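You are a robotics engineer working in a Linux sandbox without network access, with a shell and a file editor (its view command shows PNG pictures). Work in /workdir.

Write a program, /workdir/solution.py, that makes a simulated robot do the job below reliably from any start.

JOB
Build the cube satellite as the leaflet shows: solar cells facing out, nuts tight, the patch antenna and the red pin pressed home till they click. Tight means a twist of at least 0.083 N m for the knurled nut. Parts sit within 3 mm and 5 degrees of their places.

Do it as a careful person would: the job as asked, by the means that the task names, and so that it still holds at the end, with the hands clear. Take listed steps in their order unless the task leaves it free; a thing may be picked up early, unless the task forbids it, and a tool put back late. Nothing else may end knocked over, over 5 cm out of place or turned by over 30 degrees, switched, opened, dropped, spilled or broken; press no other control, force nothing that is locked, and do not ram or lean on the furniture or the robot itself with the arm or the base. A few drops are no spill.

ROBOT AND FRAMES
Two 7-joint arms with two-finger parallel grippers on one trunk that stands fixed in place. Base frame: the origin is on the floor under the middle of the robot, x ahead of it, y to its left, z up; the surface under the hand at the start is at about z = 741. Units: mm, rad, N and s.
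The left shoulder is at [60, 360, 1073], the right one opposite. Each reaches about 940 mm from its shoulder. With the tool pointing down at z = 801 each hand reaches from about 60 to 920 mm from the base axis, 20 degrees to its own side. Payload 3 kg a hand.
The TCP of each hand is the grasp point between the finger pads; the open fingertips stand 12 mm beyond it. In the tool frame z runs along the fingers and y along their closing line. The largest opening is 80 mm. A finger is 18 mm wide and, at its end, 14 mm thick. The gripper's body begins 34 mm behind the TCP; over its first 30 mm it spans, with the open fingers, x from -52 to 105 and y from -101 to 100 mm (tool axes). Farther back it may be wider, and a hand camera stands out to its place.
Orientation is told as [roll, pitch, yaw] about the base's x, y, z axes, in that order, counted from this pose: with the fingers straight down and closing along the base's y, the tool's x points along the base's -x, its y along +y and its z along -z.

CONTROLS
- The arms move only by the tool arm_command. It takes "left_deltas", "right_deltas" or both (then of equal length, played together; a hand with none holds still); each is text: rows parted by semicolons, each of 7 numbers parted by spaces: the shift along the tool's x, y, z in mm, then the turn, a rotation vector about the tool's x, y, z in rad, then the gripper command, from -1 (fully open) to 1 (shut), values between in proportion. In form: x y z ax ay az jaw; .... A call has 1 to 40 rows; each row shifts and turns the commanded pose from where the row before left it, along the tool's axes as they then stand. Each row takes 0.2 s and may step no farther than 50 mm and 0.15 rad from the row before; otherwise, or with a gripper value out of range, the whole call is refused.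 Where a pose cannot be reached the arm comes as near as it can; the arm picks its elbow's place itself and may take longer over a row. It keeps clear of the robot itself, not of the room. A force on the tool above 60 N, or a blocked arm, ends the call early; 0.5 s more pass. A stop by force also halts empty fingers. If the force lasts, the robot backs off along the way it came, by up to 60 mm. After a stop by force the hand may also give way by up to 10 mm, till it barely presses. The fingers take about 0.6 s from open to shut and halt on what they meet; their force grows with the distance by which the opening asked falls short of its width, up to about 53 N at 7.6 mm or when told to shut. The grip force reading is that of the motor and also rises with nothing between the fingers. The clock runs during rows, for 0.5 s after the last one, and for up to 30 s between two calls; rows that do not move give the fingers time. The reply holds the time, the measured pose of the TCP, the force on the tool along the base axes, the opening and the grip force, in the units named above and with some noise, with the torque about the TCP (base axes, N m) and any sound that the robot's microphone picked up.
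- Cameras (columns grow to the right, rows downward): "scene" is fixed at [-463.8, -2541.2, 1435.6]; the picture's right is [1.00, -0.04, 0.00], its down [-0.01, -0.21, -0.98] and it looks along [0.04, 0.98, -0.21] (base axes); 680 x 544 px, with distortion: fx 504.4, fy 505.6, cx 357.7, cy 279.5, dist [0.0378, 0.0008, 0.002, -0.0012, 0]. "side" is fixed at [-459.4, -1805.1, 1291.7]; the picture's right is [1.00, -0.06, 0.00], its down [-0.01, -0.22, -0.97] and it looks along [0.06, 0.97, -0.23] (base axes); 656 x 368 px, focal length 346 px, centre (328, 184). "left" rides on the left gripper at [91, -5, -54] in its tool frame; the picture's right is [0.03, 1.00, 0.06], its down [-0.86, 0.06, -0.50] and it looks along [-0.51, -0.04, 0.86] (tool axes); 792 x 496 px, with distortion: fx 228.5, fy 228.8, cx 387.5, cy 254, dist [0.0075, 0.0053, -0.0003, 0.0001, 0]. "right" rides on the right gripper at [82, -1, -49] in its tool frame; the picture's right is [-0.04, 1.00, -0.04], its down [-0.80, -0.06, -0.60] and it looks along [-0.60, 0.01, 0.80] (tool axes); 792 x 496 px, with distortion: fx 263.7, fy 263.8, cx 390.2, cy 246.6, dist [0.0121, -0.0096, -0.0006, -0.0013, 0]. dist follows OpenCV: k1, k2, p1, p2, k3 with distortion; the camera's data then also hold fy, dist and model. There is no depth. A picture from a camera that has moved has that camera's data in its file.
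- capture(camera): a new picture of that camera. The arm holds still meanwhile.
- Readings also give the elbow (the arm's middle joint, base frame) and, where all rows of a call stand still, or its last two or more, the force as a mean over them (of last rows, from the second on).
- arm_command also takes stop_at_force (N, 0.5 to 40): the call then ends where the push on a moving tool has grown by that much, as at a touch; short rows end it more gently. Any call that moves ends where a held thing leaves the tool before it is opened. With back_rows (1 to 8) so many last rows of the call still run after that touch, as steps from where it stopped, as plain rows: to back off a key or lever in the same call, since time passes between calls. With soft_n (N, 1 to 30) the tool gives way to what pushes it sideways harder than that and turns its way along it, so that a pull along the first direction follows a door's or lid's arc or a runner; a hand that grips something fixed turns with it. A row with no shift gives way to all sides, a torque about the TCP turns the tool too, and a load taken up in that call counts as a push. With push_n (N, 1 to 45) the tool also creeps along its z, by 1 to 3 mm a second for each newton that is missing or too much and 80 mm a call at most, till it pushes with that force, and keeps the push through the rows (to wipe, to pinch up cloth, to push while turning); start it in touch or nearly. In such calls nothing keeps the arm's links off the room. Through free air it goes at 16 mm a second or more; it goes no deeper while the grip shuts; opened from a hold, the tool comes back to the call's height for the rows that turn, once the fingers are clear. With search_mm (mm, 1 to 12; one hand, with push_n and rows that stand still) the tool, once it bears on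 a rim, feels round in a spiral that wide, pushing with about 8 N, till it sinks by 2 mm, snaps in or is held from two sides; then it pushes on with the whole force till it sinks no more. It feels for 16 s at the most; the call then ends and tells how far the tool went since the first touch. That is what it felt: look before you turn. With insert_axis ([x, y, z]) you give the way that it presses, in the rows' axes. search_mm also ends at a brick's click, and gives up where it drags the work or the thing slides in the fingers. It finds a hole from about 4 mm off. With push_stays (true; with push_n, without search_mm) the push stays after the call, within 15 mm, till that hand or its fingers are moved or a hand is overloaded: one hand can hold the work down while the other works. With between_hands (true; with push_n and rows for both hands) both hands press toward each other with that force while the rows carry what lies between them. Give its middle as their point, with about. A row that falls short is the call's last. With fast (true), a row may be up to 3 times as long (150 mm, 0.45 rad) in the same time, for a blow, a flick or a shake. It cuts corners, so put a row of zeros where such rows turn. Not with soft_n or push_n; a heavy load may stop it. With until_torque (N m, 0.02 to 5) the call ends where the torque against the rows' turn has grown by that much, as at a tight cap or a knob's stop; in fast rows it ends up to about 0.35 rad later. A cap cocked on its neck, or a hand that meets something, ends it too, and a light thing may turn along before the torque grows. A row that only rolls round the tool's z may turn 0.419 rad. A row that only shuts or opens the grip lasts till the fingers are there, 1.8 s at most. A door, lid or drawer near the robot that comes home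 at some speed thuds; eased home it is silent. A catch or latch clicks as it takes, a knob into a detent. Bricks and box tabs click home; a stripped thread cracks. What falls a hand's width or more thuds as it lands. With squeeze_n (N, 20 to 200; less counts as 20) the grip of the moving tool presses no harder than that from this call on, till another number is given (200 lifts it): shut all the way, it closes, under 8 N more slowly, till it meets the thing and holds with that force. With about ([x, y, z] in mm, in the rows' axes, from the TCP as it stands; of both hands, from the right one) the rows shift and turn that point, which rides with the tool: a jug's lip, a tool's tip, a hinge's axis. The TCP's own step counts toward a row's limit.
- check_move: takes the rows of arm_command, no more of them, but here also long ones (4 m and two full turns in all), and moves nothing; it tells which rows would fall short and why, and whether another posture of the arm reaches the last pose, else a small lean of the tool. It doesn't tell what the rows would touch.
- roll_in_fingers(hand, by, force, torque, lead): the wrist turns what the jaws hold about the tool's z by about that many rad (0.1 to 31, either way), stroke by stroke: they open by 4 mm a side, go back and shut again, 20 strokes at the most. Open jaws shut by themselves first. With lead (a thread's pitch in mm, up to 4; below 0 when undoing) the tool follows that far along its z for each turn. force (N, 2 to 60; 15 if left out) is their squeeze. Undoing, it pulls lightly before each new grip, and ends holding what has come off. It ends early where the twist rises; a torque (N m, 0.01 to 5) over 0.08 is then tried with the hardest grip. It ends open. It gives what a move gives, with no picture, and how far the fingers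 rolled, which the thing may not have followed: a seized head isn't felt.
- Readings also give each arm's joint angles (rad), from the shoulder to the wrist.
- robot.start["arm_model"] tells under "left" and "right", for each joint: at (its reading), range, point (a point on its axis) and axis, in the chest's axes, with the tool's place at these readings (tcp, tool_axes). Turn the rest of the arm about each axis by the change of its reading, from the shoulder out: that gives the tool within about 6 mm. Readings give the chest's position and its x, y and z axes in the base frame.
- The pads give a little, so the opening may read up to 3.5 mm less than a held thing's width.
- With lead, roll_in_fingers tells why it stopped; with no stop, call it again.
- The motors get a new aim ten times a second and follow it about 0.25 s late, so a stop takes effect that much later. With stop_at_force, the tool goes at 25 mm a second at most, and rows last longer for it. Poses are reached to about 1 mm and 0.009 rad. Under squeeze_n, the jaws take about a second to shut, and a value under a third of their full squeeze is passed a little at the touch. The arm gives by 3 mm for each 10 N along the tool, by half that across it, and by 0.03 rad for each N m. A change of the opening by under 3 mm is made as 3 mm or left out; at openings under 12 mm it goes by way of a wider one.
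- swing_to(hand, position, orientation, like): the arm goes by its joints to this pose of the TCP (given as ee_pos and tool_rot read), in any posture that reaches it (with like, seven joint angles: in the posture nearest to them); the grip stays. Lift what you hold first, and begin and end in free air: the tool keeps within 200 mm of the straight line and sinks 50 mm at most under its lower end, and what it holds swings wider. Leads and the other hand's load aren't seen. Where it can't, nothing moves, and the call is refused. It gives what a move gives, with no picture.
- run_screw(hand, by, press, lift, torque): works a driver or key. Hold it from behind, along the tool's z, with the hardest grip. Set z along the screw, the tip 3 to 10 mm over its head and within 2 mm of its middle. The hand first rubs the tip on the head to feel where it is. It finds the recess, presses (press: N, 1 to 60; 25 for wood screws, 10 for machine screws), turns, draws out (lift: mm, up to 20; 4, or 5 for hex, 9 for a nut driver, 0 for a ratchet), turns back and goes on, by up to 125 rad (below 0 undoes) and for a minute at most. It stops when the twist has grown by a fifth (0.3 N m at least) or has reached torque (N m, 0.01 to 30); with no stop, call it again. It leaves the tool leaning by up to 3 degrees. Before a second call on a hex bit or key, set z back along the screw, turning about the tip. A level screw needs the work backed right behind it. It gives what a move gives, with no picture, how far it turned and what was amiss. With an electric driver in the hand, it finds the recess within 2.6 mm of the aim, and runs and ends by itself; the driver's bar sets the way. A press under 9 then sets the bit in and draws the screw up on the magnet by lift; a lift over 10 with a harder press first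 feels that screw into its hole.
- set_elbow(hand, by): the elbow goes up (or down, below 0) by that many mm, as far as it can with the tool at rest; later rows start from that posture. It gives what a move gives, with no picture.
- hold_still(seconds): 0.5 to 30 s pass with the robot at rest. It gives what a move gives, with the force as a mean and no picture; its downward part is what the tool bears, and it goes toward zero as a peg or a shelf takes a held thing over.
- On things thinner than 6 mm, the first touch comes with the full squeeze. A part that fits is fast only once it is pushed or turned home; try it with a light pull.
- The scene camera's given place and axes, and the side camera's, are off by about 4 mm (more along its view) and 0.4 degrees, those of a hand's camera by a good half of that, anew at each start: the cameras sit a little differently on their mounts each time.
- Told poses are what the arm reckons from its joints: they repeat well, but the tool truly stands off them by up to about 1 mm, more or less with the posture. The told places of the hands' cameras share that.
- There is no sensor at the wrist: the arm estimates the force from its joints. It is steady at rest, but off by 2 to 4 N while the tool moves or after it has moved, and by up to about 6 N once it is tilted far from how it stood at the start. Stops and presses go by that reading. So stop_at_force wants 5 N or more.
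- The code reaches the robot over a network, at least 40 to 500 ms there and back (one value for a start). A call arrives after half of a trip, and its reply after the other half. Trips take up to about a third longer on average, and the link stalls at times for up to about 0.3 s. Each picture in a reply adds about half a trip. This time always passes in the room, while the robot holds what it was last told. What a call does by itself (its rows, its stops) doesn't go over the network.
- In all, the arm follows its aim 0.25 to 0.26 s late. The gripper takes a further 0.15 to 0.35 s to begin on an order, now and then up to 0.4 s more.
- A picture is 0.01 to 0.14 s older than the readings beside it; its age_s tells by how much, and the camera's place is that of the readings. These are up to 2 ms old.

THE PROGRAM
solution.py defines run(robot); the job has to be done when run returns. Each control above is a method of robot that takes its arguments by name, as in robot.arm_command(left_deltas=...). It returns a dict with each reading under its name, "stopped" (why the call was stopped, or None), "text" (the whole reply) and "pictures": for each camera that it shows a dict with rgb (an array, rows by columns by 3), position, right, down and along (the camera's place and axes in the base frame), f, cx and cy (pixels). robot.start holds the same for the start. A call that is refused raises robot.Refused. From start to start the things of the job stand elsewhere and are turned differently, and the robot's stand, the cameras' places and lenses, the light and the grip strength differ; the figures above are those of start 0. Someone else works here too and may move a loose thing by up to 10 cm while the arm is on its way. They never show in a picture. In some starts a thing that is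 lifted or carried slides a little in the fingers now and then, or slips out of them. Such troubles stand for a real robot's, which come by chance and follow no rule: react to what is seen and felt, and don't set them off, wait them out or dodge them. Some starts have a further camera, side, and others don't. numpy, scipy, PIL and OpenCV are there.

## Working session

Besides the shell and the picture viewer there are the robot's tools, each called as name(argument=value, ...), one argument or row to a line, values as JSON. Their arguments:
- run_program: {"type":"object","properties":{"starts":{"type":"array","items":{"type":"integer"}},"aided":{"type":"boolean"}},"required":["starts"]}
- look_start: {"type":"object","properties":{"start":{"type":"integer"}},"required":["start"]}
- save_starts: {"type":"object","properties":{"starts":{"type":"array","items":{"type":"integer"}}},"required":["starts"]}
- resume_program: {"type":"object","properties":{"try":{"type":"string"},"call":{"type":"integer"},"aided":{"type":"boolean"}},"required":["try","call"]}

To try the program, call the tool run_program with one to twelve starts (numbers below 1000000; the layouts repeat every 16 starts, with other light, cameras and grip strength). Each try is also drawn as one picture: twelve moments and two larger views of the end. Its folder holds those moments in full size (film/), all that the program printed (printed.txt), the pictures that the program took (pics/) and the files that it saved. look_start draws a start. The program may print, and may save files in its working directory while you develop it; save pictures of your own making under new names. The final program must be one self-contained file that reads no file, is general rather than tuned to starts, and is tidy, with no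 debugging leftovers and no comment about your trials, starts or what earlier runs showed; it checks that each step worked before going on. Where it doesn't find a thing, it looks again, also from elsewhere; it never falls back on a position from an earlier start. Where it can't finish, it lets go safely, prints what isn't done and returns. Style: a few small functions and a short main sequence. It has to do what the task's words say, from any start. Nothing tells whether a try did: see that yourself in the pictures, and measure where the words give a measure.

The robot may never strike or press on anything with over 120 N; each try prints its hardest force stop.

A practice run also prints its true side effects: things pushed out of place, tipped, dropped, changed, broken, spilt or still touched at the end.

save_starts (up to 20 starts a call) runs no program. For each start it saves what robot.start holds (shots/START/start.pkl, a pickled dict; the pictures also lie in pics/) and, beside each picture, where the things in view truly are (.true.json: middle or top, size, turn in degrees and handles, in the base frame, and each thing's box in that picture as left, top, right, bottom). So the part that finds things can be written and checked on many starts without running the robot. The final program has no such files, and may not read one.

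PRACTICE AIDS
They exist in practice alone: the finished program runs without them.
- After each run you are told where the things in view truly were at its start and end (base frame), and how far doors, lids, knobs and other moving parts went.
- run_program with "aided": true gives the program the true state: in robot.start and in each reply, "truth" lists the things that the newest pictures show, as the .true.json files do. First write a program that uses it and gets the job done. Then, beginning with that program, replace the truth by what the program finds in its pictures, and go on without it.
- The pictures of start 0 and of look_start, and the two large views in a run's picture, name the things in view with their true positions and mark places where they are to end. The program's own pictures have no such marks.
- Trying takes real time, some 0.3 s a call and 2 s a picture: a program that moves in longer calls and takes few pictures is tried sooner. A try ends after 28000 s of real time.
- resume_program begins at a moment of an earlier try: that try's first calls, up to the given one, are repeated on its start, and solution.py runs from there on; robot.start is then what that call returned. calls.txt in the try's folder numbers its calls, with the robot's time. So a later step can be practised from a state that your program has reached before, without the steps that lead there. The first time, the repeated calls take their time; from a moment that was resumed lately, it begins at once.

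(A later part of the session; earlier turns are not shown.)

```bash
cd /workdir && cmp solution.py clean_050.py && echo same && wc -l solution.py && ls src x
```

```text
same
1770 solution.py
src:
a_geom.py
b_shape.py
c_view.py
d_parts.py
e_arm.py
f_find.py
g_bench.py
h_plan.py
i_job.py

x:
collect.py
log.py
m1.py
m10.py
m11.py
m12.py
m13.py
m14.py
m15.py
m16.py
m17.py
m19.py
m2.py
m20.py
m21.py
m22.py
m3.py
m4.py
m5.py
m6.py
m7.py
m8.py
m9.py
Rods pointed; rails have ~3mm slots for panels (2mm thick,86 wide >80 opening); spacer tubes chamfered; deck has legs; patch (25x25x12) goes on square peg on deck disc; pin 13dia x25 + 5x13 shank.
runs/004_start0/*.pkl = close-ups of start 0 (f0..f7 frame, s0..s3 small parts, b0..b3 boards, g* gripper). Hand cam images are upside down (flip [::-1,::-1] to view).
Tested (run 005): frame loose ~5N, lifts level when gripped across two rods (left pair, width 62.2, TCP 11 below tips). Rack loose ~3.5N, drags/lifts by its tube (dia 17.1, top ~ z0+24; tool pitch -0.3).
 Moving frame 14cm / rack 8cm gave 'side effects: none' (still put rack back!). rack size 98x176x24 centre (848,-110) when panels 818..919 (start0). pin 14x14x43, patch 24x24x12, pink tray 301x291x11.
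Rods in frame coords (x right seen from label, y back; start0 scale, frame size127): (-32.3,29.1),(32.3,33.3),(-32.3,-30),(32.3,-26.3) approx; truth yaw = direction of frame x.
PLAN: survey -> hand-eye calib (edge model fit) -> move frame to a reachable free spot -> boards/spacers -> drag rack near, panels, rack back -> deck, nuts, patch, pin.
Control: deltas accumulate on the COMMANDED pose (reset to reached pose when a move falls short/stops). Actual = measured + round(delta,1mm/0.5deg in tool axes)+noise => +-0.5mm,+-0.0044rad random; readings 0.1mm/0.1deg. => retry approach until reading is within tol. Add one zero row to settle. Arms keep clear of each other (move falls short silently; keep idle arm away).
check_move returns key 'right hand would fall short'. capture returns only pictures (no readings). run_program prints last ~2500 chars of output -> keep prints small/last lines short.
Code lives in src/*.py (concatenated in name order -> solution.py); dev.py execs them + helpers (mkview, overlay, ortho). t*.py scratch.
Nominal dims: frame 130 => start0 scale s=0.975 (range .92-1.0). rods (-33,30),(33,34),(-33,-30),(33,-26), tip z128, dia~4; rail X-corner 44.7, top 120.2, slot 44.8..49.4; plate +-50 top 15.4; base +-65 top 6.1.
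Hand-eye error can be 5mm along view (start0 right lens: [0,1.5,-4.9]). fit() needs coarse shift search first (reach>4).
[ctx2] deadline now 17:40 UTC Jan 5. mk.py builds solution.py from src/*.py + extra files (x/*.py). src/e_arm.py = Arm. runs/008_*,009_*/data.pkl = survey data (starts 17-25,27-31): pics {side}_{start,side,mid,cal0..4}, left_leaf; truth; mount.
run_program output costs ~1.2k tokens per start. ~48 s per start for 15 pictures.
```

```bash
cd /workdir && cat src/i_job.py
```

```text
# ---------------------------------------------------------------- the job

STROKE, NIP = 1.4, 0.25
FORTH, BACK = [0, *4 * [spin(STROKE / 4)]], [21, *4 * [spin(-STROKE / 4)]]
SOCKETS = {PIN: (3.5, 28), PATCH: (1.0, 18)}  # depth of the socket's mouth, and the push that the part wants below it


class Builder:
    def __init__(self, robot):
        self.robot, self.bench, self.done = robot, Bench(), 0
        self.grip = self.seat = self.stand = None
        self.arms = [Arm(robot, side) for side in ("left", "right")]

    def park(self, arm):
        home = shift(420, 480 * arm.sign, 1080) @ DOWN
        if arm.aim[2, 3] < 950:
            arm.move(arm.within_reach(shift(z=1000 - arm.aim[2, 3]) @ arm.aim))
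        if norm((arm.aim - home)[:3, 3]) > 5:
            arm.move(home)
        if norm((arm.T - home)[:3, 3]) > 20 or arm.twisted:
            arm.swing(home)

    def travel(self, arm, goal):
        """Up, over everything on the table and down to the goal, with the other arm out of the way."""
        self.park(self.arms[arm is self.arms[0]])
        if arm.twisted and not arm.load:
            self.park(arm)
        points = np.vstack([hand_skin(80)] + ([arm.load.at(arm.load.shape.corners)] if arm.load else []))
        hang = max(-(points @ T[2, :3]).min() for T in (arm.aim, goal))
        height = self.bench.table + 160 + hang
        tops = [arm.within_reach(shift(z=height - T[2, 3]) @ T) for T in (arm.aim, goal) if T[2, 3] < height]
        arm.move(*tops, goal)
        if norm((arm.T - goal)[:3, 3]) > 8:
            arm.settle(goal)

    def overview(self, arm, aside=0.0):
        views = []
        for y, distance in (350, 340), (70, 360):
            self.travel(arm, arm.within_reach(arm.facing(np.array([725, y * arm.sign + aside, 741]), distance, lean=0.33)))
            views.append(arm.look())
        return views

    def look_at(self, point, yaw):
        """A close view by the nearer arm."""
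        arm = min(self.arms, key=lambda one: norm(one.shoulder - point))
        T = arm.within_reach(arm.facing(point, 150, yaw))
        self.travel(arm, shift(z=max(15 - self.bench.room_under(arm.skin(T, arm.opening), self.bench.things()), 0)) @ T)
        return arm.look()

    def circle(self, arm):
        """Views of the frame from several sides."""
        views, middle = [], self.bench.frame.at(60 * Z)
        ahead = np.arctan2(*(middle - arm.shoulder)[1::-1])
        for yaw, lean, distance in (0, 0.45, 240), (-1.2, 0, 230), (0, 0, 230), (1.2, 0, 230), (0, -0.35, 290):
            T = arm.facing(middle, distance, ahead + yaw, lean)
            self.travel(arm, arm.within_reach(shift(z=max(self.bench.table + 180 - T[2, 3], 0)) @ T))
            views.append(arm.look())
        return views

    def find_frame(self):
        """Looks over the table till the frame is found; returns the views."""
        views = [[arm.view_of(self.robot.start)] for arm in self.arms]
        for aside in 0, 70, -70:
            for arm, own in zip(self.arms, views):
                own += self.overview(arm, aside)
            if any(self.bench.find_frame(own) for own in views):
                return sum(views, [])
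        raise Failure("the frame is not to be seen")

    def calibrate(self):
        """Corrects the cameras' places, the table's height and the kit's scale on views of the frame."""
        bench, rounds = self.bench, []
        for arm in self.arms[::-1]:
            around = self.circle(arm)
            rounds.append((around, fit(bench.frame, around, (5, 5, 8, 1e-4, 1e-4, 0.05, 0.02), FAR + 3 * NEAR,
                                       lens_spread=(2.5, 0.005))))
        bench.table, scale = np.mean([(frame.T[2, 3], frame.scale) for _, frame in rounds], 0)
        for around, frame in rounds:
            frame.T[2, 3], frame.scale = bench.table, scale
            bench.frame = fit(frame, around, (2, 2, 1e-3, 1e-4, 1e-4, 0.02, 1e-5), 2 * NEAR, lens_spread=(2.5, 0.005))

    def check_kit(self):
        for kind in LOOSE_KINDS:
            if self.bench.missing(kind):
                raise Trouble(f"a {kind.name} is not to be seen")

    def survey(self):
        views = self.find_frame()
        self.calibrate()
        self.bench.find_loose(views)
        with suppress(Failure):
            self.persist(self.check_kit)
        self.bench.map_trays()
        self.bench.rack_home = self.bench.rack.T

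    def look_around(self, aside):
        """Finds everything anew that is not in a hand."""
        bench = self.bench
        views = [view for arm in self.arms for view in self.overview(arm, aside)]
        bench.find_frame_again(views)
        bench.find_loose(views, [self.grip.part for arm in self.arms if arm.load])

    def persist(self, action, *arguments):
        """Tries the action a few times, with a look around from somewhere else after each trouble."""
        for aside in 0, 40, -60, 140, -160, 10, 90, -20:
            try:
                if aside:
                    self.look_around(aside)
                return action(*arguments)
            except Trouble as trouble:
                print("Trouble:", trouble)
        raise Failure("the troubles do not end")

    def follow(self, thing, view, least=SEEN):
        """Updates the thing's pose from a new view."""
        others = self.bench.things(thing)
        spread = STANDING if thing.kind is FRAME else (*FLAT[:2], thing.shape.radius / 40, *FLAT[3:])
        best = best_of(fit(thing, [view], spread, rounds, others) for rounds in (NEAR, FAR))
        if thing.kind in (FRAME, RACK, PATCH) and best.support < 0.55:
            turned = [replace(thing, T=thing.T @ spin(turn)) for turn in np.radians(range(-20, 21, 5))]
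            best = best_of([best, *(fit(one, [view], FLAT, WIDE, others) for one in turned)])
        if best.support < least:
            thing.support = 0
            raise Trouble(f"the {thing.kind.name} is not where it was expected")
        thing.T = best.T

    def take(self, grip):
        arm, part = grip.arm, grip.part
        arm.opening = min(grip.width + 30, 80)
        self.bench.missed.append(part.T @ grip.tool)
        self.travel(arm, shift(z=45) @ part.T @ grip.tool)
        if part.kind not in (PANEL, LYING_NUT):
            self.follow(part, arm.look(), GLIMPSED if part.kind is PIN else SEEN)
        arm.opening = grip.opening
        arm.settle(shift(z=25) @ part.T @ grip.tool)
        if arm.touch(-25 * Z, 10) > 1.5:
            raise Trouble(f"the fingers met something at the {part.kind.name}")
        held = inv(arm.T) @ part.T
        held[1, 3] -= (held @ grip.tool)[1, 3]
        least = max(min(grip.width, *(part.scale * width for *_, width in part.kind.grips)) - 4, 0.2)
        if not least < arm.grip(0, squeeze_n=200) < grip.width + 2:
            self.let_go(grip)
            raise Trouble(f"the {part.kind.name} is not in the fingers")
        self.bench.missed.pop()
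        self.grip, arm.load, arm.clicked = grip, replace(part, T=held), False

    def let_go(self, grip):
        arm = grip.arm
        arm.load = None
        arm.grip(grip.opening)
        arm.move(shift(z=50) @ arm.aim)
        arm.grip(80)

    def put_back(self):
        """Lays the load down where it was taken."""
        grip = self.grip
        self.travel(grip.arm, shift(z=30) @ grip.part.T @ grip.tool)
        grip.arm.touch(-30 * Z, 10)
        self.let_go(grip)

    def relocate(self, grip):
        """Slides the thing, or carries it low over the table, to the grip's goal."""
        if not grip:
            raise Trouble("the rack cannot be slid as planned")
        arm, part = grip.arm, grip.part
        self.take(grip)
        lift = 0 if must_slide(self.bench, part) else 12 + part.shape.radius / 3 - max(clearance(self.bench, grip), -140)
        with suppress(Trouble):
            arm.move(*(shift(z=lift) @ T @ inv(arm.load.T) for T in between(part.T, grip.goal, 13)), stride=20)
        if arm.load and lift:
            arm.touch((grip.goal - arm.aim @ arm.load.T)[2, 3] * Z, 25 if part.kind is FRAME else 10)
        part.T = grip.goal
        self.let_go(grip)
        self.follow(part, arm.look())

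    def arrange(self):
        """Brings the frame and the panels within reach."""
        for grip in rearranging(self.bench, self.arms, *best_arrangement(self.bench, self.arms)):
            self.relocate(grip)
        self.stand = self.bench.frame.T

    def put_rack_back(self):
        for grip in tidying(self.bench, self.arms):
            self.relocate(grip)

    def next_panel(self):
        """Looks at the foremost panel in the rack from its front, and notes how it stands and faces in its slot."""
        bench, rack, draft = self.bench, self.bench.rack, self.bench.draft()
        draft.single_out_panel()
        if not grip_for(replace(draft, slack=1), self.arms, WALLS[0]):
            self.arrange()
        view = self.look_at(rack.at(SLOTS[bench.built_in(PANEL)][:3, 3] + 80 * Z), yaw_of(rack.T) + ACROSS)
        self.follow(rack, view)
        bench.single_out_panel()
        panel = panel_in_slot(bench.loose.pop(), view, bench.things())
        if panel.support < SEEN:
            raise Trouble("the solar panel is not in its slot")
        bench.loose.append(panel)

    def study(self, nut):
        """Sees from two sides how a nut has fallen: on an end, on its side, or dipping onto its shank."""
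        place = nut.T[:3, 3]
        views = [self.look_at(place, yaw) for yaw in (-0.8, 0.8)]
        seen = best_of(fit(Thing(kind.shape, pose(place), nut.scale, kind), [view])
                       for kind, view in product((NUT, UPTURNED_NUT), views))
        if seen.support < 0.5:
            views += [view.unshaded() for view in views]
            seen = best_of(fit(Thing(LYING_NUT.shape, pose(place, 2 * yaw * Z) @ spin(dip, Y), nut.scale, LYING_NUT), views)
                           for yaw, dip in product(ROUND, (0, -0.38)))
        nut.kind, nut.shape, nut.T = seen.kind, seen.shape, seen.T

    def watch(self, arm):
        """A view of the arm's load from the side, by the other hand's camera, whose place is set right on the frame."""
        other, frame, hand = self.arms[arm is self.arms[0]], self.bench.frame, Thing(hand_shape(arm.width), arm.T)
        ahead = np.arctan2(*(frame.T[:3, 3] - other.shoulder)[1::-1])

        def merit(T):
            eye = hand.local((T @ other.mount)[:3, 3])
            hidden = hand.shape.hides(arm.load.at(arm.load.shape.edges[:, :3]), eye).mean()
            gap = norm(other.skin(T, 80)[::9] - arm.skin(arm.T, 0)[::9, None]).min()
            return (1.2 - hidden) * abs(unit(eye)[1]) * min(gap / 60 - 0.7, 1) - other.strain(T)

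        other.move(max((other.facing(frame.at(140 * Z), 345, ahead - other.sign * turn, -0.7)
                        for turn in (-0.1, 0.3, 0.7, 1.1, 1.5)), key=merit))
        view = other.look()
        self.park(other)
        view.lens = view.lens.copy()
        view.others.append(hand)
        fit(frame, [view], np.full(7, 1e-6), lens_spread=(2, 0.004))
        return view

    def inspect(self, arm, doubtful):
        """Sees where the frame is and how the load sits in the fingers, in which it may slide; tells if that is clear."""
        view, load = arm.look(), arm.load
        tool, axes = view.tool, view.tool[:3, :3]
        turns = [-0.07 * Y, 0 * Y, 0.07 * Y]
        turns += [side * 4.2 / load.shape.radius * Z for side in (-1, 1) if load.kind in (SPACER, DECK)]

        def best_slid(views):
            return best_of(fit(replace(load, T=shift(z=-sunk) @ tool @ pose(turn=turn) @ load.T), views,
                               (1, 0.7, 3, 0.02, 0.04, 0.02, 1e-5), FAR[1:], axes=axes)
                           for sunk, turn in product((0, 3, 6, 9), turns))

        def firm(views):
            return fit(replace(load, T=tool @ load.T), views, (1, 1, 0.3, 0.005, 0.005, 0.02, 1e-5), FAR[1:], axes=axes)

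        seen = firm([view])
        view.others.append(seen)
        self.follow(self.bench.frame, view, GLIMPSED)
        view.others.pop()
        if doubtful or seen.support < 0.55 or best_slid([view]).support > seen.support + 0.08:
            views = [view, self.watch(arm)]
            seen, slid = firm(views), best_slid(views)
            if slid.support > seen.support + (0.04 if load.shape.radius > 25 else 0.15):
                seen = slid
        load.T = inv(tool) @ seen.T
        return seen.support > SEEN

    def lead_in(self, step):
        """Brings the load onto its rods or into its slot, as far as the hand has room; returns the way that is left."""
        grip, arm, bench, entry = self.grip, self.grip.arm, self.bench, self.bench.scale * step.entry

        def tool_at(lift):
            return shift(z=lift) @ bench.place_of(self.seat) @ inv(arm.load.T)

        self.travel(arm, tool_at(entry + 20))
        across = unit(arm.T[:3, 1] * [1, 1, 0])
        along = 1.4 * np.cross(across, Z)
        for attempt, aside in enumerate([0 * Z, 0 * Z, along, -along, across, -across]):
            clear = self.inspect(arm, attempt == 1 or (attempt == 0 and step.kind is PANEL))
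            if not clear and (step in STACK or step.kind is DECK):
                break
            arm.settle(shift(*aside) @ tool_at(entry + 8))
            lowest = max(3 - bench.room_under(arm.skin(tool_at(0), grip.opening), bench.things(grip.part)), -1)
            left = lowest + arm.touch((lowest - entry - 8) * Z, 12, 1 if step.kind is PIN else 45)
            mouth, push = SOCKETS.get(step.kind, (np.inf, 0))
            if left < entry - mouth and not arm.clicked:
                arm.touch(-25 * Z, push, 2)
                left = (arm.T - tool_at(0))[2, 3]
            if left < entry - step.bite or arm.clicked:
                return left
            arm.move(tool_at(entry + 20))
        if step.kind is not PANEL:
            self.put_back()
        raise Trouble(f"the {step.kind.name} does not go in")

    def arm_at_seat(self):
        """The arm at work if it reaches the seat with its tool upright, else the nearer one."""
        place = self.bench.place_of(self.seat)[:2, 3]
        return min(self.arms, key=lambda arm: max(norm(place - arm.shoulder[:2]), 770) - (arm is self.grip.arm))

    def upright(self, arm, point, yaws):
        """The tool with its fingertips at a point of the frame, in the yaw that leaves the last joint most play."""
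        poses = [shift(z=12) @ self.bench.place_of(pose(point, yaw * Z)) @ DOWN for yaw in yaws]
        return min(poses, key=lambda T: abs(arm.wrist(T)[1]))

    @contextmanager
    def at_nut(self, arm, rod):
        """Has the fingers on the nut, where a stroke begins. Strokes may move the frame, so it is looked at first."""
        yaws = np.arctan2(rod[1], rod[0]) + np.array([0, np.pi])
        above_nut = self.upright(arm, rod + 50 * Z, yaws) @ spin(-STROKE / 2)
        arm.opening = 21
        self.travel(arm, above_nut)
        self.follow(self.bench.frame, arm.look())
        start = self.upright(arm, rod + 10.7 * Z, yaws) @ spin(-STROKE / 2)
        arm.settle(shift(z=16) @ start)
        try:
            if arm.touch(-16 * Z, 10) > 1.5 or arm.grip(0, squeeze_n=20) < 10:
                raise Trouble("the nut is not on its rod")
            yield start
        finally:
            arm.grip(21)
            arm.move(shift(z=39) @ arm.aim)

    def turned_along(self, arm, rod):
        """Looks whether the frame has followed the nut round its rod."""
        frame, view, pivot = self.bench.frame, arm.look(), shift(*self.bench.scale * rod)
        seen = fit(frame, [view], STANDING)
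        if seen.support < 0.5:
            guesses = [replace(frame, T=frame.T @ pivot @ spin(-turn) @ inv(pivot)) for turn in np.arange(0, 1.6, 0.02)]
            seen = best_of([seen, *(fit(guess, [view], STANDING, WIDE) for guess in sorted(guesses, key=view.likeness)[-6:])])
        turned = seen.support > GLIMPSED and yaw_of(inv(seen.T) @ frame.T) > 0.15
        if turned:
            frame.T = seen.T
        return turned

    def gets_down(self, arm, rod, start, squeeze):
        """Gives the nut a few strokes, and stops if it gets down: then the twist rises, or the frame turns along."""
        if all(arm.feels_tight(start, squeeze) for _ in range(2)) or self.turned_along(arm, rod):
            return True
        for _ in range(4):
            arm.send([21, *arm.steps(arm.aim, start, 45), REST, *FORTH, REST], squeeze_n=20)
            arm.track(start @ spin(STROKE))
            if self.turned_along(arm, rod):
                return True
        return False

    def screw_on(self, rod, batches):
        """Turns the nut down in strokes short enough to keep the fingers off the deck's disc.

        Then it nips the nut up, under a push that holds the frame on the table.
        """
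        arm = self.arm_at_seat()
        for batch in batches:
            with self.at_nut(arm, rod) as start:
                if batch < 4:
                    arm.send(4 * [*FORTH, *BACK], squeeze_n=20)
                if batch < 4 or not self.gets_down(arm, rod, start, min(5 * batch, 45)):
                    continue
                arm.send([0, shift(z=6), REST, *5 * [spin(NIP / 5)], REST, shift(z=-6), REST], squeeze_n=200)
                arm.track(arm.aim @ spin(NIP))
            return self.follow(self.bench.frame, arm.look())
        raise Failure("the nut does not get tight")

    def set_straight(self):
        """Brings the frame back to its stand if a nut has taken it far along."""
        if effort(self.bench.frame, self.stand[None]) > 30:
            with suppress(Trouble):
                self.relocate(carry_to(self.bench, self.arms, self.bench.frame, [self.stand]))

    def press(self, part, forces=()):
        """Presses on the part with shut fingers; tells whether it clicks under these forces or, without any, is down.

        The arm gives way outwards under a push, so the push is aimed a little inwards.
        """
        arm = self.arm_at_seat()
        corners = apply(self.seat, part.shape.corners)
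        T = self.upright(arm, [*corners.mean(0)[:2], corners[:, 2].max()], ACROSS * np.arange(0.5, 4))
        out_of_reach = max(6 - self.bench.room_under(arm.skin(T, 0), [self.bench.frame]), 0)
        T = shift(z=out_of_reach) @ T
        arm.opening, arm.clicked = 0, False
        self.travel(arm, shift(z=60) @ T)
        arm.settle(shift(z=60) @ T)
        left = arm.touch(-65 * Z, 8) - 5
        for force in forces:
            if not arm.clicked:
                arm.touch(30 * (0.16 * unit(arm.shoulder - T[:3, 3]) - Z), force)
                arm.settle(shift(z=arm.T[2, 3] - T[2, 3] + 3) @ T)
        arm.move(shift(z=60) @ T)
        arm.grip(80)
        return arm.clicked if forces else -5 - out_of_reach < left < 3

    def looks_seated(self, arm, part):
        view, place = arm.look(), self.bench.place_of(self.seat)
        seen = fit(replace(part, T=place), [view], (1, 1, 3, 0.01, 0.01, 0.02, 1e-5), others=[self.bench.frame])
        return seen.support > SEEN and norm((seen.T - place)[:3, 3]) < 4

    def fetch(self, step):
        """Takes a part for the step, and notes the seat that it is to have."""
        bench = self.bench
        if step.kind is PANEL:
            self.next_panel()
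        for nut in bench.all_of(NUT):
            if step.kind is NUT and (nut.kind in FALLEN or nut.support < 0.6):
                self.study(nut)
        for grip in readying(bench, self.arms, step):
            self.relocate(grip)
        grip = grip_for(bench, self.arms, step)
        if not grip:
            raise Trouble(f"there is no way to take the {step.kind.name}")
        self.seat = bench.seat_at(grip.goal)
        self.take(grip)

    def put_in(self, step):
        """Returns how far above its seat the part left the fingers. One that slips right over its guides may still go down."""
        if not any(arm.load for arm in self.arms):
            self.fetch(step)
        grip, left = self.grip, step.entry
        try:
            left = self.lead_in(step)
        except Trouble:
            aside = norm((grip.arm.T - self.bench.place_of(self.seat) @ grip.tool)[:2, 3])
            if grip.arm.load or aside > 4 or step.kind in (NUT, *SOCKETS):
                raise
        self.let_go(grip)
        return left

    def mount(self, step):
        left = self.persist(self.put_in, step)
        arm, part = self.grip.arm, self.grip.part
        if step.kind in SOCKETS:
            if not (arm.clicked or self.press(part, (15, 28, 40, 40))):
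                raise Failure(f"the {step.kind.name} does not click")
        elif left > 3 and step.kind is not NUT and not (step in STACK and self.looks_seated(arm, part)):
            if not self.press(part):
                raise Failure(f"the {step.kind.name} is not down in its seat")
        self.bench.build_in(part, self.seat)
        if step.kind is NUT:
            self.persist(self.screw_on, step.seats[0][:3, 3], iter(range(16)))
            self.set_straight()
        self.done += 1

    def finish(self):
        """Lays down what is still held, takes the hands clear and tells what is not done."""
        for arm in sorted(self.arms, key=lambda one: not one.load):
            with suppress(Trouble, self.robot.Refused):
                if arm.load:
                    self.put_back()
            with suppress(Trouble, self.robot.Refused):
                self.park(arm)
        for step in STEPS[self.done:]:
            print("Not done:", step.kind.name)
        if rack_is_away(self.bench):
            print("Not done: putting the rack back")


def run(robot):
    builder = Builder(robot)
    try:
        builder.survey()
        builder.persist(builder.arrange)
        for step in STEPS:
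            builder.mount(step)
            with suppress(Failure):
                builder.persist(builder.put_rack_back)
    except (Trouble, Failure, robot.Refused) as reason:
        print("Stopped:", reason)
    builder.finish()
```

```bash
cd /workdir && cat src/e_arm.py && cat x/m22.py x/m21.py
```

```text
# ---------------------------------------------------------------- the arms

REST = np.eye(4)
FOREARM = np.array([(x, y, -66 + 0.4 * max(y - 100, -x - 10, 0)) for x in range(-70, 200, 10) for y in range(-70, 151, 10)
                    if y < 180 - 0.5 * x])
SCATTER = np.diag(np.repeat([0.33, 0.003], 3) ** 2)


class Arm:
    """One arm. T is the measured pose of its tool, aim the commanded one; load is what it holds, in the tool's axes."""

    def __init__(self, robot, side):
        self.robot, self.side = robot, side
        self.sign = 1 if side == "left" else -1
        self.shoulder = np.array(robot.start["chest position"]) + [60, 360 * self.sign, 0]
        self.lens, self.opening, self.load, self.clicked = np.eye(4), 80.0, None, False
        self.read(robot.start)
        self.aim, self.doubt, self.posture = self.T, SCATTER, self.joints
        self.mount = inv(self.T) @ View(robot.start["pictures"][side], self.lens).told

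    def read(self, reply):
        rotation = Rotation.from_euler("xyz", reply[f"{self.side}_tool_rot"]).as_rotvec()
        self.T = pose(reply[f"{self.side}_ee_pos"], rotation) @ DOWN
        self.width, self.joints = reply[f"{self.side}_gripper_width"], reply[f"{self.side}_joint angles"]
        self.clicked |= bool(re.search("heard:.*(snap|click)", reply["text"]))
        self.reply = reply

    @property
    def twisted(self):
        return abs(self.joints[2]) > 0.8

    def wrist(self, T):
        """For poses of the tool: the wrist's distance from the shoulder, its roll from the middle and its bend."""
        x, y, z = np.moveaxis(inv(T)[..., :3, :] @ [*self.shoulder, 1] + 207 * Z, -1, 0)
        stretch = np.hypot(np.hypot(x, y) - 88, z)
        bend = np.arctan2(z, np.hypot(x, y) - 88) + np.arcsin(np.minimum(stretch / 720, 1))
        return stretch, wrap(-np.arctan2(y, x) - 0.785 * self.sign), bend

    def strain(self, T, slack=0.0):
        """Grows towards the limits of the arm's reach, and is infinite beyond them."""
        stretch, roll, _ = self.wrist(T)
        strain = np.maximum(stretch - 680, 0) / 30 + np.maximum(abs(roll) - 2.3, 0) / 0.4
        return np.where((stretch > 712 - slack) | (abs(roll) > 2.74 - slack / 70), np.inf, strain)

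    def skin(self, T, opening):
        """For a pose of the tool: points on the hand, and under the forearm, which bulges inwards at the wrist."""
        elbow = self.shoulder
        for _ in range(3):
            back = unit(apply(inv(T), elbow) * [1, 1, 0])
            wrist = apply(T, 88 * back - 207 * Z)
            half = (wrist - self.shoulder) / 2
            elbow = self.shoulder + half + max(360 ** 2 - half @ half, 40 ** 2) ** 0.5 * Z
        along, inward = unit(elbow - wrist), self.sign * T[:3, :3] @ np.cross(back, Z)
        forearm = wrist + FOREARM @ [along, inward, self.sign * np.cross(along, inward)]
        return np.vstack([apply(T, hand_skin(opening)), forearm])

    def within_reach(self, T):
        """The pose, drawn towards the shoulder as far as need be."""
        while self.wrist(T)[0] > 710:
            T = shift(*5 * unit(self.shoulder - T[:3, 3])[:2]) @ T
        return T

    def steps(self, start, goal, stride):
        """Rows for a straight way, on which the last joint does not pass its stop."""
        across = np.cross(start[:3, 2], goal[:3, 2])
        swing = unit(across) * np.arctan2(norm(across), start[:3, 2] @ goal[:3, 2])
        roll = yaw_of(inv(pose(turn=swing) @ start) @ goal)
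        expected = self.wrist(goal)[1] - self.wrist(start)[1]
        roll = expected + wrap(roll - expected)
        way = goal[:3, 3] - start[:3, 3]
        n = int(max(norm(way) / stride, np.hypot(norm(swing), roll) / 0.145)) + 1
        poses = [pose(start[:3, 3] + t * way, t * swing) @ shift(*-start[:3, 3]) @ start @ spin(t * roll)
                 for t in np.linspace(0, 1, n + 1)]
        return [inv(a) @ b for a, b in zip(poses, poses[1:])]

    def row(self, step):
        """A step is a change of the pose, or a new opening of the fingers."""
        if np.isscalar(step):
            self.opening, step = min(step, 80), REST
        return " ".join(f"{value:.6f}" for value in (*step[:3, 3], *turn_of(step), 1 - self.opening / 40))

    def send(self, steps, **options):
        """Plays the steps; tells whether they ran to their end without the touch that the options ask for."""
        for first in range(0, len(steps), 40):
            rows = "; ".join(map(self.row, steps[first:first + 40]))
            self.read(self.robot.arm_command(**{f"{self.side}_deltas": rows}, **options))
            stopped = self.reply["stopped"] or ""
            lost = self.load and (self.width < 0.2 or "left the tool" in stopped)
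            if lost or (stopped and "stop_at_force" not in options):
                self.aim, self.load = self.T, None if lost else self.load
                raise Trouble("a thing slipped from the fingers" if lost else "the arm met something")
            if stopped:
                return False
        return True

    def track(self, goal):
        """Rows add up on a pose that is not told: a Kalman filter finds it in the readings, which scatter about it."""
        back = inv(goal) @ self.aim
        A = np.kron(np.eye(2), back[:3, :3])
        A[:3, 3:] = np.cross(back[:3, 3], back[:3, :3].T).T
        miss = inv(goal) @ self.T
        miss = np.r_[miss[:3, 3], turn_of(miss)]
        doubt = A @ self.doubt @ A.T + SCATTER * (1e4 if (miss ** 2 > 9 * SCATTER.diagonal()).any() else 0.01)
        gain = doubt @ inv(doubt + SCATTER)
        self.aim, self.doubt = goal @ pose(*np.split(gain @ miss, 2)), doubt - gain @ doubt

    def move(self, *goals, stride=45):
        """Goes through the poses, with a rest at each; tells whether it got there."""
        steps = []
        for start, goal in zip((self.aim, *goals), goals):
            steps += self.steps(start, goal, stride) + [REST]
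        self.send(steps)
        self.track(goals[-1])
        return norm((self.aim - goals[-1])[:3, 3]) < 0.5

    def settle(self, goal):
        if not any(self.move(goal) for _ in range(4)):
            raise Trouble("the arm did not get to its goal")

    def swing(self, goal):
        """Goes to the pose by the joints, back to a posture like the first one."""
        angles = Rotation.from_matrix((goal @ DOWN)[:3, :3]).as_euler("xyz")
        self.read(self.robot.swing_to(hand=self.side, position=goal[:3, 3].tolist(), orientation=angles.tolist(),
                                      like=list(self.posture)))
        self.aim, self.doubt = self.T, SCATTER

    def touch(self, way, force, stride=45):
        """Goes straight on till it meets something with that force; returns how much of the way is left."""
        start, self.aim = self.aim, shift(*way) @ self.aim
        if self.send(self.steps(start, self.aim, stride) + [REST], stop_at_force=force):
            return 0.0
        gone = unit(way) @ (self.T - start)[:3, 3]
        self.aim = shift(*gone * unit(way)) @ start
        return norm(way) - gone

    def grip(self, opening, **options):
        self.send([opening, REST], **options)
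        return self.width

    def feels_tight(self, start, squeeze):
        """Gives the nut between the fingers one stroke from this pose, and ends open; tells whether the twist rose."""
        self.move(start)
        self.read(self.robot.roll_in_fingers(hand=self.side, by=1.15, force=squeeze, torque=0.13, lead=0.75))
        self.aim, self.doubt, self.opening = self.T, SCATTER, 21
        return "torque asked" in self.reply["text"]

    def look(self):
        return self.view_of(self.robot.capture(camera=self.side))

    def view_of(self, reply):
        view = View(reply["pictures"][self.side], self.lens)
        view.tool = view.told @ inv(self.mount)
        view.others.append(Thing(hand_shape(self.width), view.tool))
        return view

    def facing(self, point, distance, yaw=0.0, lean=0.0):
        """The pose in which the camera looks straight at the point, the fingers leaning back by lean."""
        T = spin(yaw) @ spin(lean, Y) @ DOWN
        return shift(*(point - apply(T @ self.mount, distance * Z))) @ T
_print=print
def print(*a): say('PRINT',*a)
def rel(arm):
    arm.look(); t=[t for t in TRUTH[0] if 'nut' in t['name'] and norm(t['centre']-arm.T[:3,3])<25]; f=[t for t in TRUTH[0] if 'frame' in t['name']]
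    return int((t[0]['yaw']-f[0]['yaw'])%360) if t and f else None
def probe(b,rod):
    arm=b.arm_at_seat(); tz=lambda: arm.reply[arm.side+'_ft_torque'][2]
    with b.at_nut(arm,rod) as start:
        arm.grip(21); free=[tz() for _ in range(10) if arm.send([spin(0.02)])]
        arm.send([0,shift(z=6),REST],squeeze_n=200); out=[('nut',rel(arm))]
        for k in range(4):
            tw=[tz() for _ in range(3) if arm.send([spin(0.015)])]; out.append((tw,rel(arm)))
        arm.send([shift(z=-6),REST]); arm.aim=arm.T
    say('PROBE',free,out); _print('free %.2f'%np.mean(free[2:]),out)
def main(b):
    B=b.bench
    try:
        b.survey(); b.persist(b.arrange)
        for step in STACK+TOP[:2]:
            b.mount(step)
            if step.kind is NUT: probe(b,step.seats[0][:3,3])
    except (Trouble,Failure) as e: _print('STOPPED',e)
    b.finish()
_print=print
def print(*a): say('PRINT',*a)
_ta=Builder.turned_along
def ta(b,arm,rod):
    r=_ta(b,arm,rod); truth('frame'); say('TURNED' if r else 'still'); return r
Builder.turned_along=ta
def upset(b):
    B=b.bench
    for h,part in product((6,11,16,22),B.all_of(NUT)):
        try: g=carry_to(B,b.arms,part,free_poses(B,b.arms,part)[:120]@pose(h*Z,1.1*Y))
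        except Trouble: continue
        try: b.relocate(g)
        except Trouble as t: say('upset',t)
        break
    b.look_around(10); say('kinds',[(t.kind.name[:3],t.kind in FALLEN and 'F%d'%FALLEN.index(t.kind),int(100*t.support)) for t in B.loose])
def main(b):
    B=b.bench; cam=b.robot.start['pictures']['left']['position']
    try:
        b.survey(); say('table',B.table,'size',B.scale*130,[a.lens[:3,3] for a in b.arms],[(t.kind.name[:4],int(100*t.support)) for t in B.loose]); keep(b,'survey')
        b.persist(b.arrange); keep(b,'arranged')
        for i,step in enumerate(STACK+TOP):
            if i==8 and UPSET(cam): upset(b)
            b.mount(step); truth(step.kind.name[-3:],'frame','deck' if i>7 else 'frame'); keep(b,'step%d'%i)
        print('done'); _print('done')
    except (Trouble,Failure) as e: print('STOPPED',e); _print('STOPPED',e)
    b.finish()
UPSET=lambda cam: abs(cam[0]-412.7)+abs(cam[1]-292.9)<1
```

```bash
cd /workdir && cat s4.py x/log.py mk.py; ls runs | tail -30; ls runs/053_start132; cat runs/053_start132/printed.txt | tail -30
```

```text
from dev import *
import re
for run in sys.argv[1:]:
    L=runlog(run); txt=open(glob.glob(f'runs/{run}*/log.txt')[0]).read().split('\n')
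    calls={int(re.match(r'#(\d+)',l).group(1)):l for l in txt if re.match(r'#\d+ [lr] ',l)}
    nips=[c for c,l in calls.items() if "'squeeze_n': 200" in l and 12<float(re.search(r' w ([\d.]+)',l).group(1))<15.5 and 'stop_at' not in calls.get(c-1,'')]
    for n in nips:
        out=[]
        for i,v in enumerate(L['views']):
            if n-14<v['call']<n+5 and v['truth']:
                fr=[t for t in v['truth'] if 'frame' in t['name']]; nut=sorted([t for t in v['truth'] if 'nut' in t['name'] and norm(np.array(t['centre'][:2])-v['tool'][:2,3])<8],key=lambda t:0)
                l=calls.get(v['call']-1,'')
                out.append('%s%s Tz%s f%s n%s'%('NIP>' if v['call']>n else '', 'roll' if ' roll ' in l else 'str' if 'squeeze' in l else 'up',re.search(r'Tz (\S+)',l).group(1),fr[0]['yaw'] if fr else '?',round(wrap(nut[0]['yaw']-fr[0]['yaw'],360)) if nut and fr else '?'))
        print(run[-3:],n,' | '.join(out))
# ---- development wrapper: logs calls, views and fits; saves/restores state for resume
import pickle,base64,zlib,traceback,sys,time as _time
np.set_printoptions(suppress=True,precision=2,linewidth=200)
KINDS={k.name:k for k in(FRAME,PANEL,*LOOSE_KINDS)}|dict(enumerate(FALLEN))
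LOG={'views':[],'fits':[]}; _out=[]; NCALL=[0]; TRUTH=[[]]
def say(*a): _out.append(' '.join(str(x) for x in a))
class Spy:
    def __init__(s,r): s.r=r; s.start=r.start; s.Refused=r.Refused
    def __getattr__(s,name):
        def call(**kw):
            r=getattr(s.r,name)(**kw); NCALL[0]+=1; s.last=r
            if r.get('truth'): TRUTH[0]=r['truth']
            if name!='capture':
                side=kw.get('hand') or('left' if 'left_deltas' in kw else 'right'); o={k:v for k,v in kw.items() if 'deltas' not in k and k!='hand'}
                extra=[l for l in r['text'].split('\n') if l and not l.startswith(('left_','right_','time_s','chest','truth','left joints allow','right joints allow'))]
                say('#%d'%NCALL[0],side[0],name[:4],o or '',np.array(r[side+'_ee_pos']),'F',np.array(r[side+'_wrist_force']),'Tz',r[side+'_ft_torque'][2],'w',r[side+'_gripper_width'],r[side+'_finger_force'],'q%.1f,%.1f'%tuple(r[side+'_joint angles'][1:3]),' | '.join(extra)[:400].replace('the force on the tool changed by as much as was asked; the commanded pose now lies on the row\'s line, as far along as the tool got','FORCE'))
            return r
        return call
_view_of=Arm.view_of
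def view_of(self,reply):
    v=_view_of(self,reply); v.id=len(LOG['views']); p=dict(reply['pictures'][self.side]); p['rgb']=cv2.imencode('.jpg',np.ascontiguousarray(p['rgb'][...,::-1]),[cv2.IMWRITE_JPEG_QUALITY,96,cv2.IMWRITE_JPEG_SAMPLING_FACTOR,cv2.IMWRITE_JPEG_SAMPLING_FACTOR_444])[1]
    LOG['views'].append(dict(pic=p,side=self.side,tool=v.tool,width=self.width,call=NCALL[0],truth=reply.get('truth'),lens=self.lens)); say('#%d'%NCALL[0],'view',v.id,self.side); return v
Arm.view_of=view_of
_fit=fit
def pack(t): return dict(kind=FALLEN.index(t.kind) if t.kind in FALLEN else t.kind.name if t.kind else None,T=t.T.copy(),scale=t.scale,support=t.support,shape=None if t.kind and t.shape is t.kind.shape else(t.shape.edges,t.shape.boxes))
def unpack(d):
    k=KINDS.get(d['kind']); s=Shape()
    if d['shape'] is None: s=k.shape
    else: s.edges,s.boxes=d['shape']
    return Thing(s,d['T'],d['scale'],k,d['support'])
def fit(thing,views,*a,**kw):
    r=_fit(thing,views,*a,**kw); f=sys._getframe(1)
    while f.f_code.co_name.startswith(('<','best_of')): f=f.f_back
    who=f.f_code.co_name
    if not who.startswith(('find','sightings')):
        e=inv(thing.T)@r.T; LOG['fits'].append(dict(who=who,given=pack(thing),thing=pack(r),views=[v.id for v in views],others=[pack(t) for t in views[-1].others[1:]]))
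        say('   fit',len(LOG['fits'])-1,who,r.kind.name if r.kind else '',[v.id for v in views],'sup %.2f'%r.support,'at',r.T[:3,3],'%.1f'%np.degrees(yaw_of(r.T)),'moved',e[:3,3],np.degrees(turn_of(e)))
    return r
Arm.call_number=NCALL
STATES={}
def keep(b,label):
    B=b.bench; d={k:v for k,v in B.__dict__.items() if k not in('frame','loose','used')}
    if d.get('ground') is not None: d['ground']=d['ground'].astype(np.int16)
    STATES[NCALL[0]]=zlib.compress(pickle.dumps(dict(label=label,frame=pack(B.frame),loose=[pack(t) for t in B.loose],used=[pack(t) for t in B.used],rest=d,own={k:v for k,v in b.__dict__.items() if k not in('robot','bench','arms','grip')},arms=[{k:getattr(a,k) for k in('lens','aim','mount','opening')} for a in b.arms])))
    say('=== STATE',label,'call',NCALL[0],'t',b.arms[0].reply['time_s'],b.arms[1].reply['time_s'],'real %.0f'%(_time.time()-_T0))
def begin(robot):
    robot=Spy(robot)
    if not STATE: return Builder(robot)
    NCALL[0],s=min(((c,pickle.loads(zlib.decompress(base64.b64decode(z)))) for c,z in STATE),key=lambda x:sum(norm(a['aim'][:3,3]-robot.start[k+'_ee_pos']) for a,k in zip(x[1]['arms'],('left','right'))))
    robot.start=dict(robot.start,pictures={k:dict(rgb=np.zeros((8,8,3),np.uint8),position=Z,right=X,down=Y,along=Z,f=1,cx=0,cy=0) for k in('left','right')})
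    b=Builder(robot); B=b.bench; B.frame=unpack(s['frame']); B.table=B.frame.T[2,3]; B.__dict__.update(s['rest']); B.loose=[unpack(t) for t in s['loose']]; B.used=[Thing(KINDS[k].shape,np.eye(4),1,KINDS[k]) if isinstance(k,str) else unpack(k) for k in s['used']]; b.__dict__.update(s.get('own',{}))
    for a,d in zip(b.arms,s['arms']): a.__dict__.update(d)
    return b
def truth(*names):
    for t in TRUTH[0]:
        if any(n in t['name'] for n in names): say('   true',t['name'],t['centre'],t['yaw'],t['tilt'],t['foot_top_z'])
_T0=_time.time()
def run(robot):
    try: main(begin(robot))
    except Exception: say(traceback.format_exc()[-900:]); _print(_out[-1][-200:])
    open('log.txt','w').write('\n'.join(_out)+'\n'); pickle.dump(LOG,open('log.pkl','wb')); pickle.dump(STATES,open('states.pkl','wb'))
import glob,sys,pickle,base64,zlib
# usage: mk.py [x/main.py [rundir label]...]   (no args: clean final program)
s=''.join(open(f).read() for f in sorted(glob.glob('/workdir/src/*.py')))
if len(sys.argv)>1:
    st=[]
    for run,label in zip(sys.argv[2::2],sys.argv[3::2]):
        for call,z in pickle.load(open(glob.glob(f'/workdir/runs/{run}*/states.pkl')[0],'rb')).items():
            if pickle.loads(zlib.decompress(z))['label']==label: st.append((call,base64.b64encode(z).decode())); print(run,label,'call',call)
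    s+='\n\nSTATE=%r\n'%(st,)+open('/workdir/x/log.py').read()+open(sys.argv[1]).read()
open('/workdir/solution.py','w').write(s)
045_start115
045_start116
045_start117
045_start95
046_start118
046_start119
046_start120
046_start121
047_start130
047_start131
047_start132
047_start133
049_start132
049_start54
049_start68
050_start134
050_start135
050_start136
050_start137
051_start138
051_start139
051_start140
051_start141
052_start142
052_start143
052_start144
052_start145
053_start132
053_start54
053_start68
calls.txt
film
film.png
log.pkl
log.txt
pics
printed.txt
solution.py
states.pkl
free -0.00 [('nut', 172), ([0.07, 0.02, 0.09], 170), ([-0.03, 0.12, 0.0], 168), ([0.0, 0.14, 0.23], 165), ([0.21, 0.17, 0.12], 163)]
```

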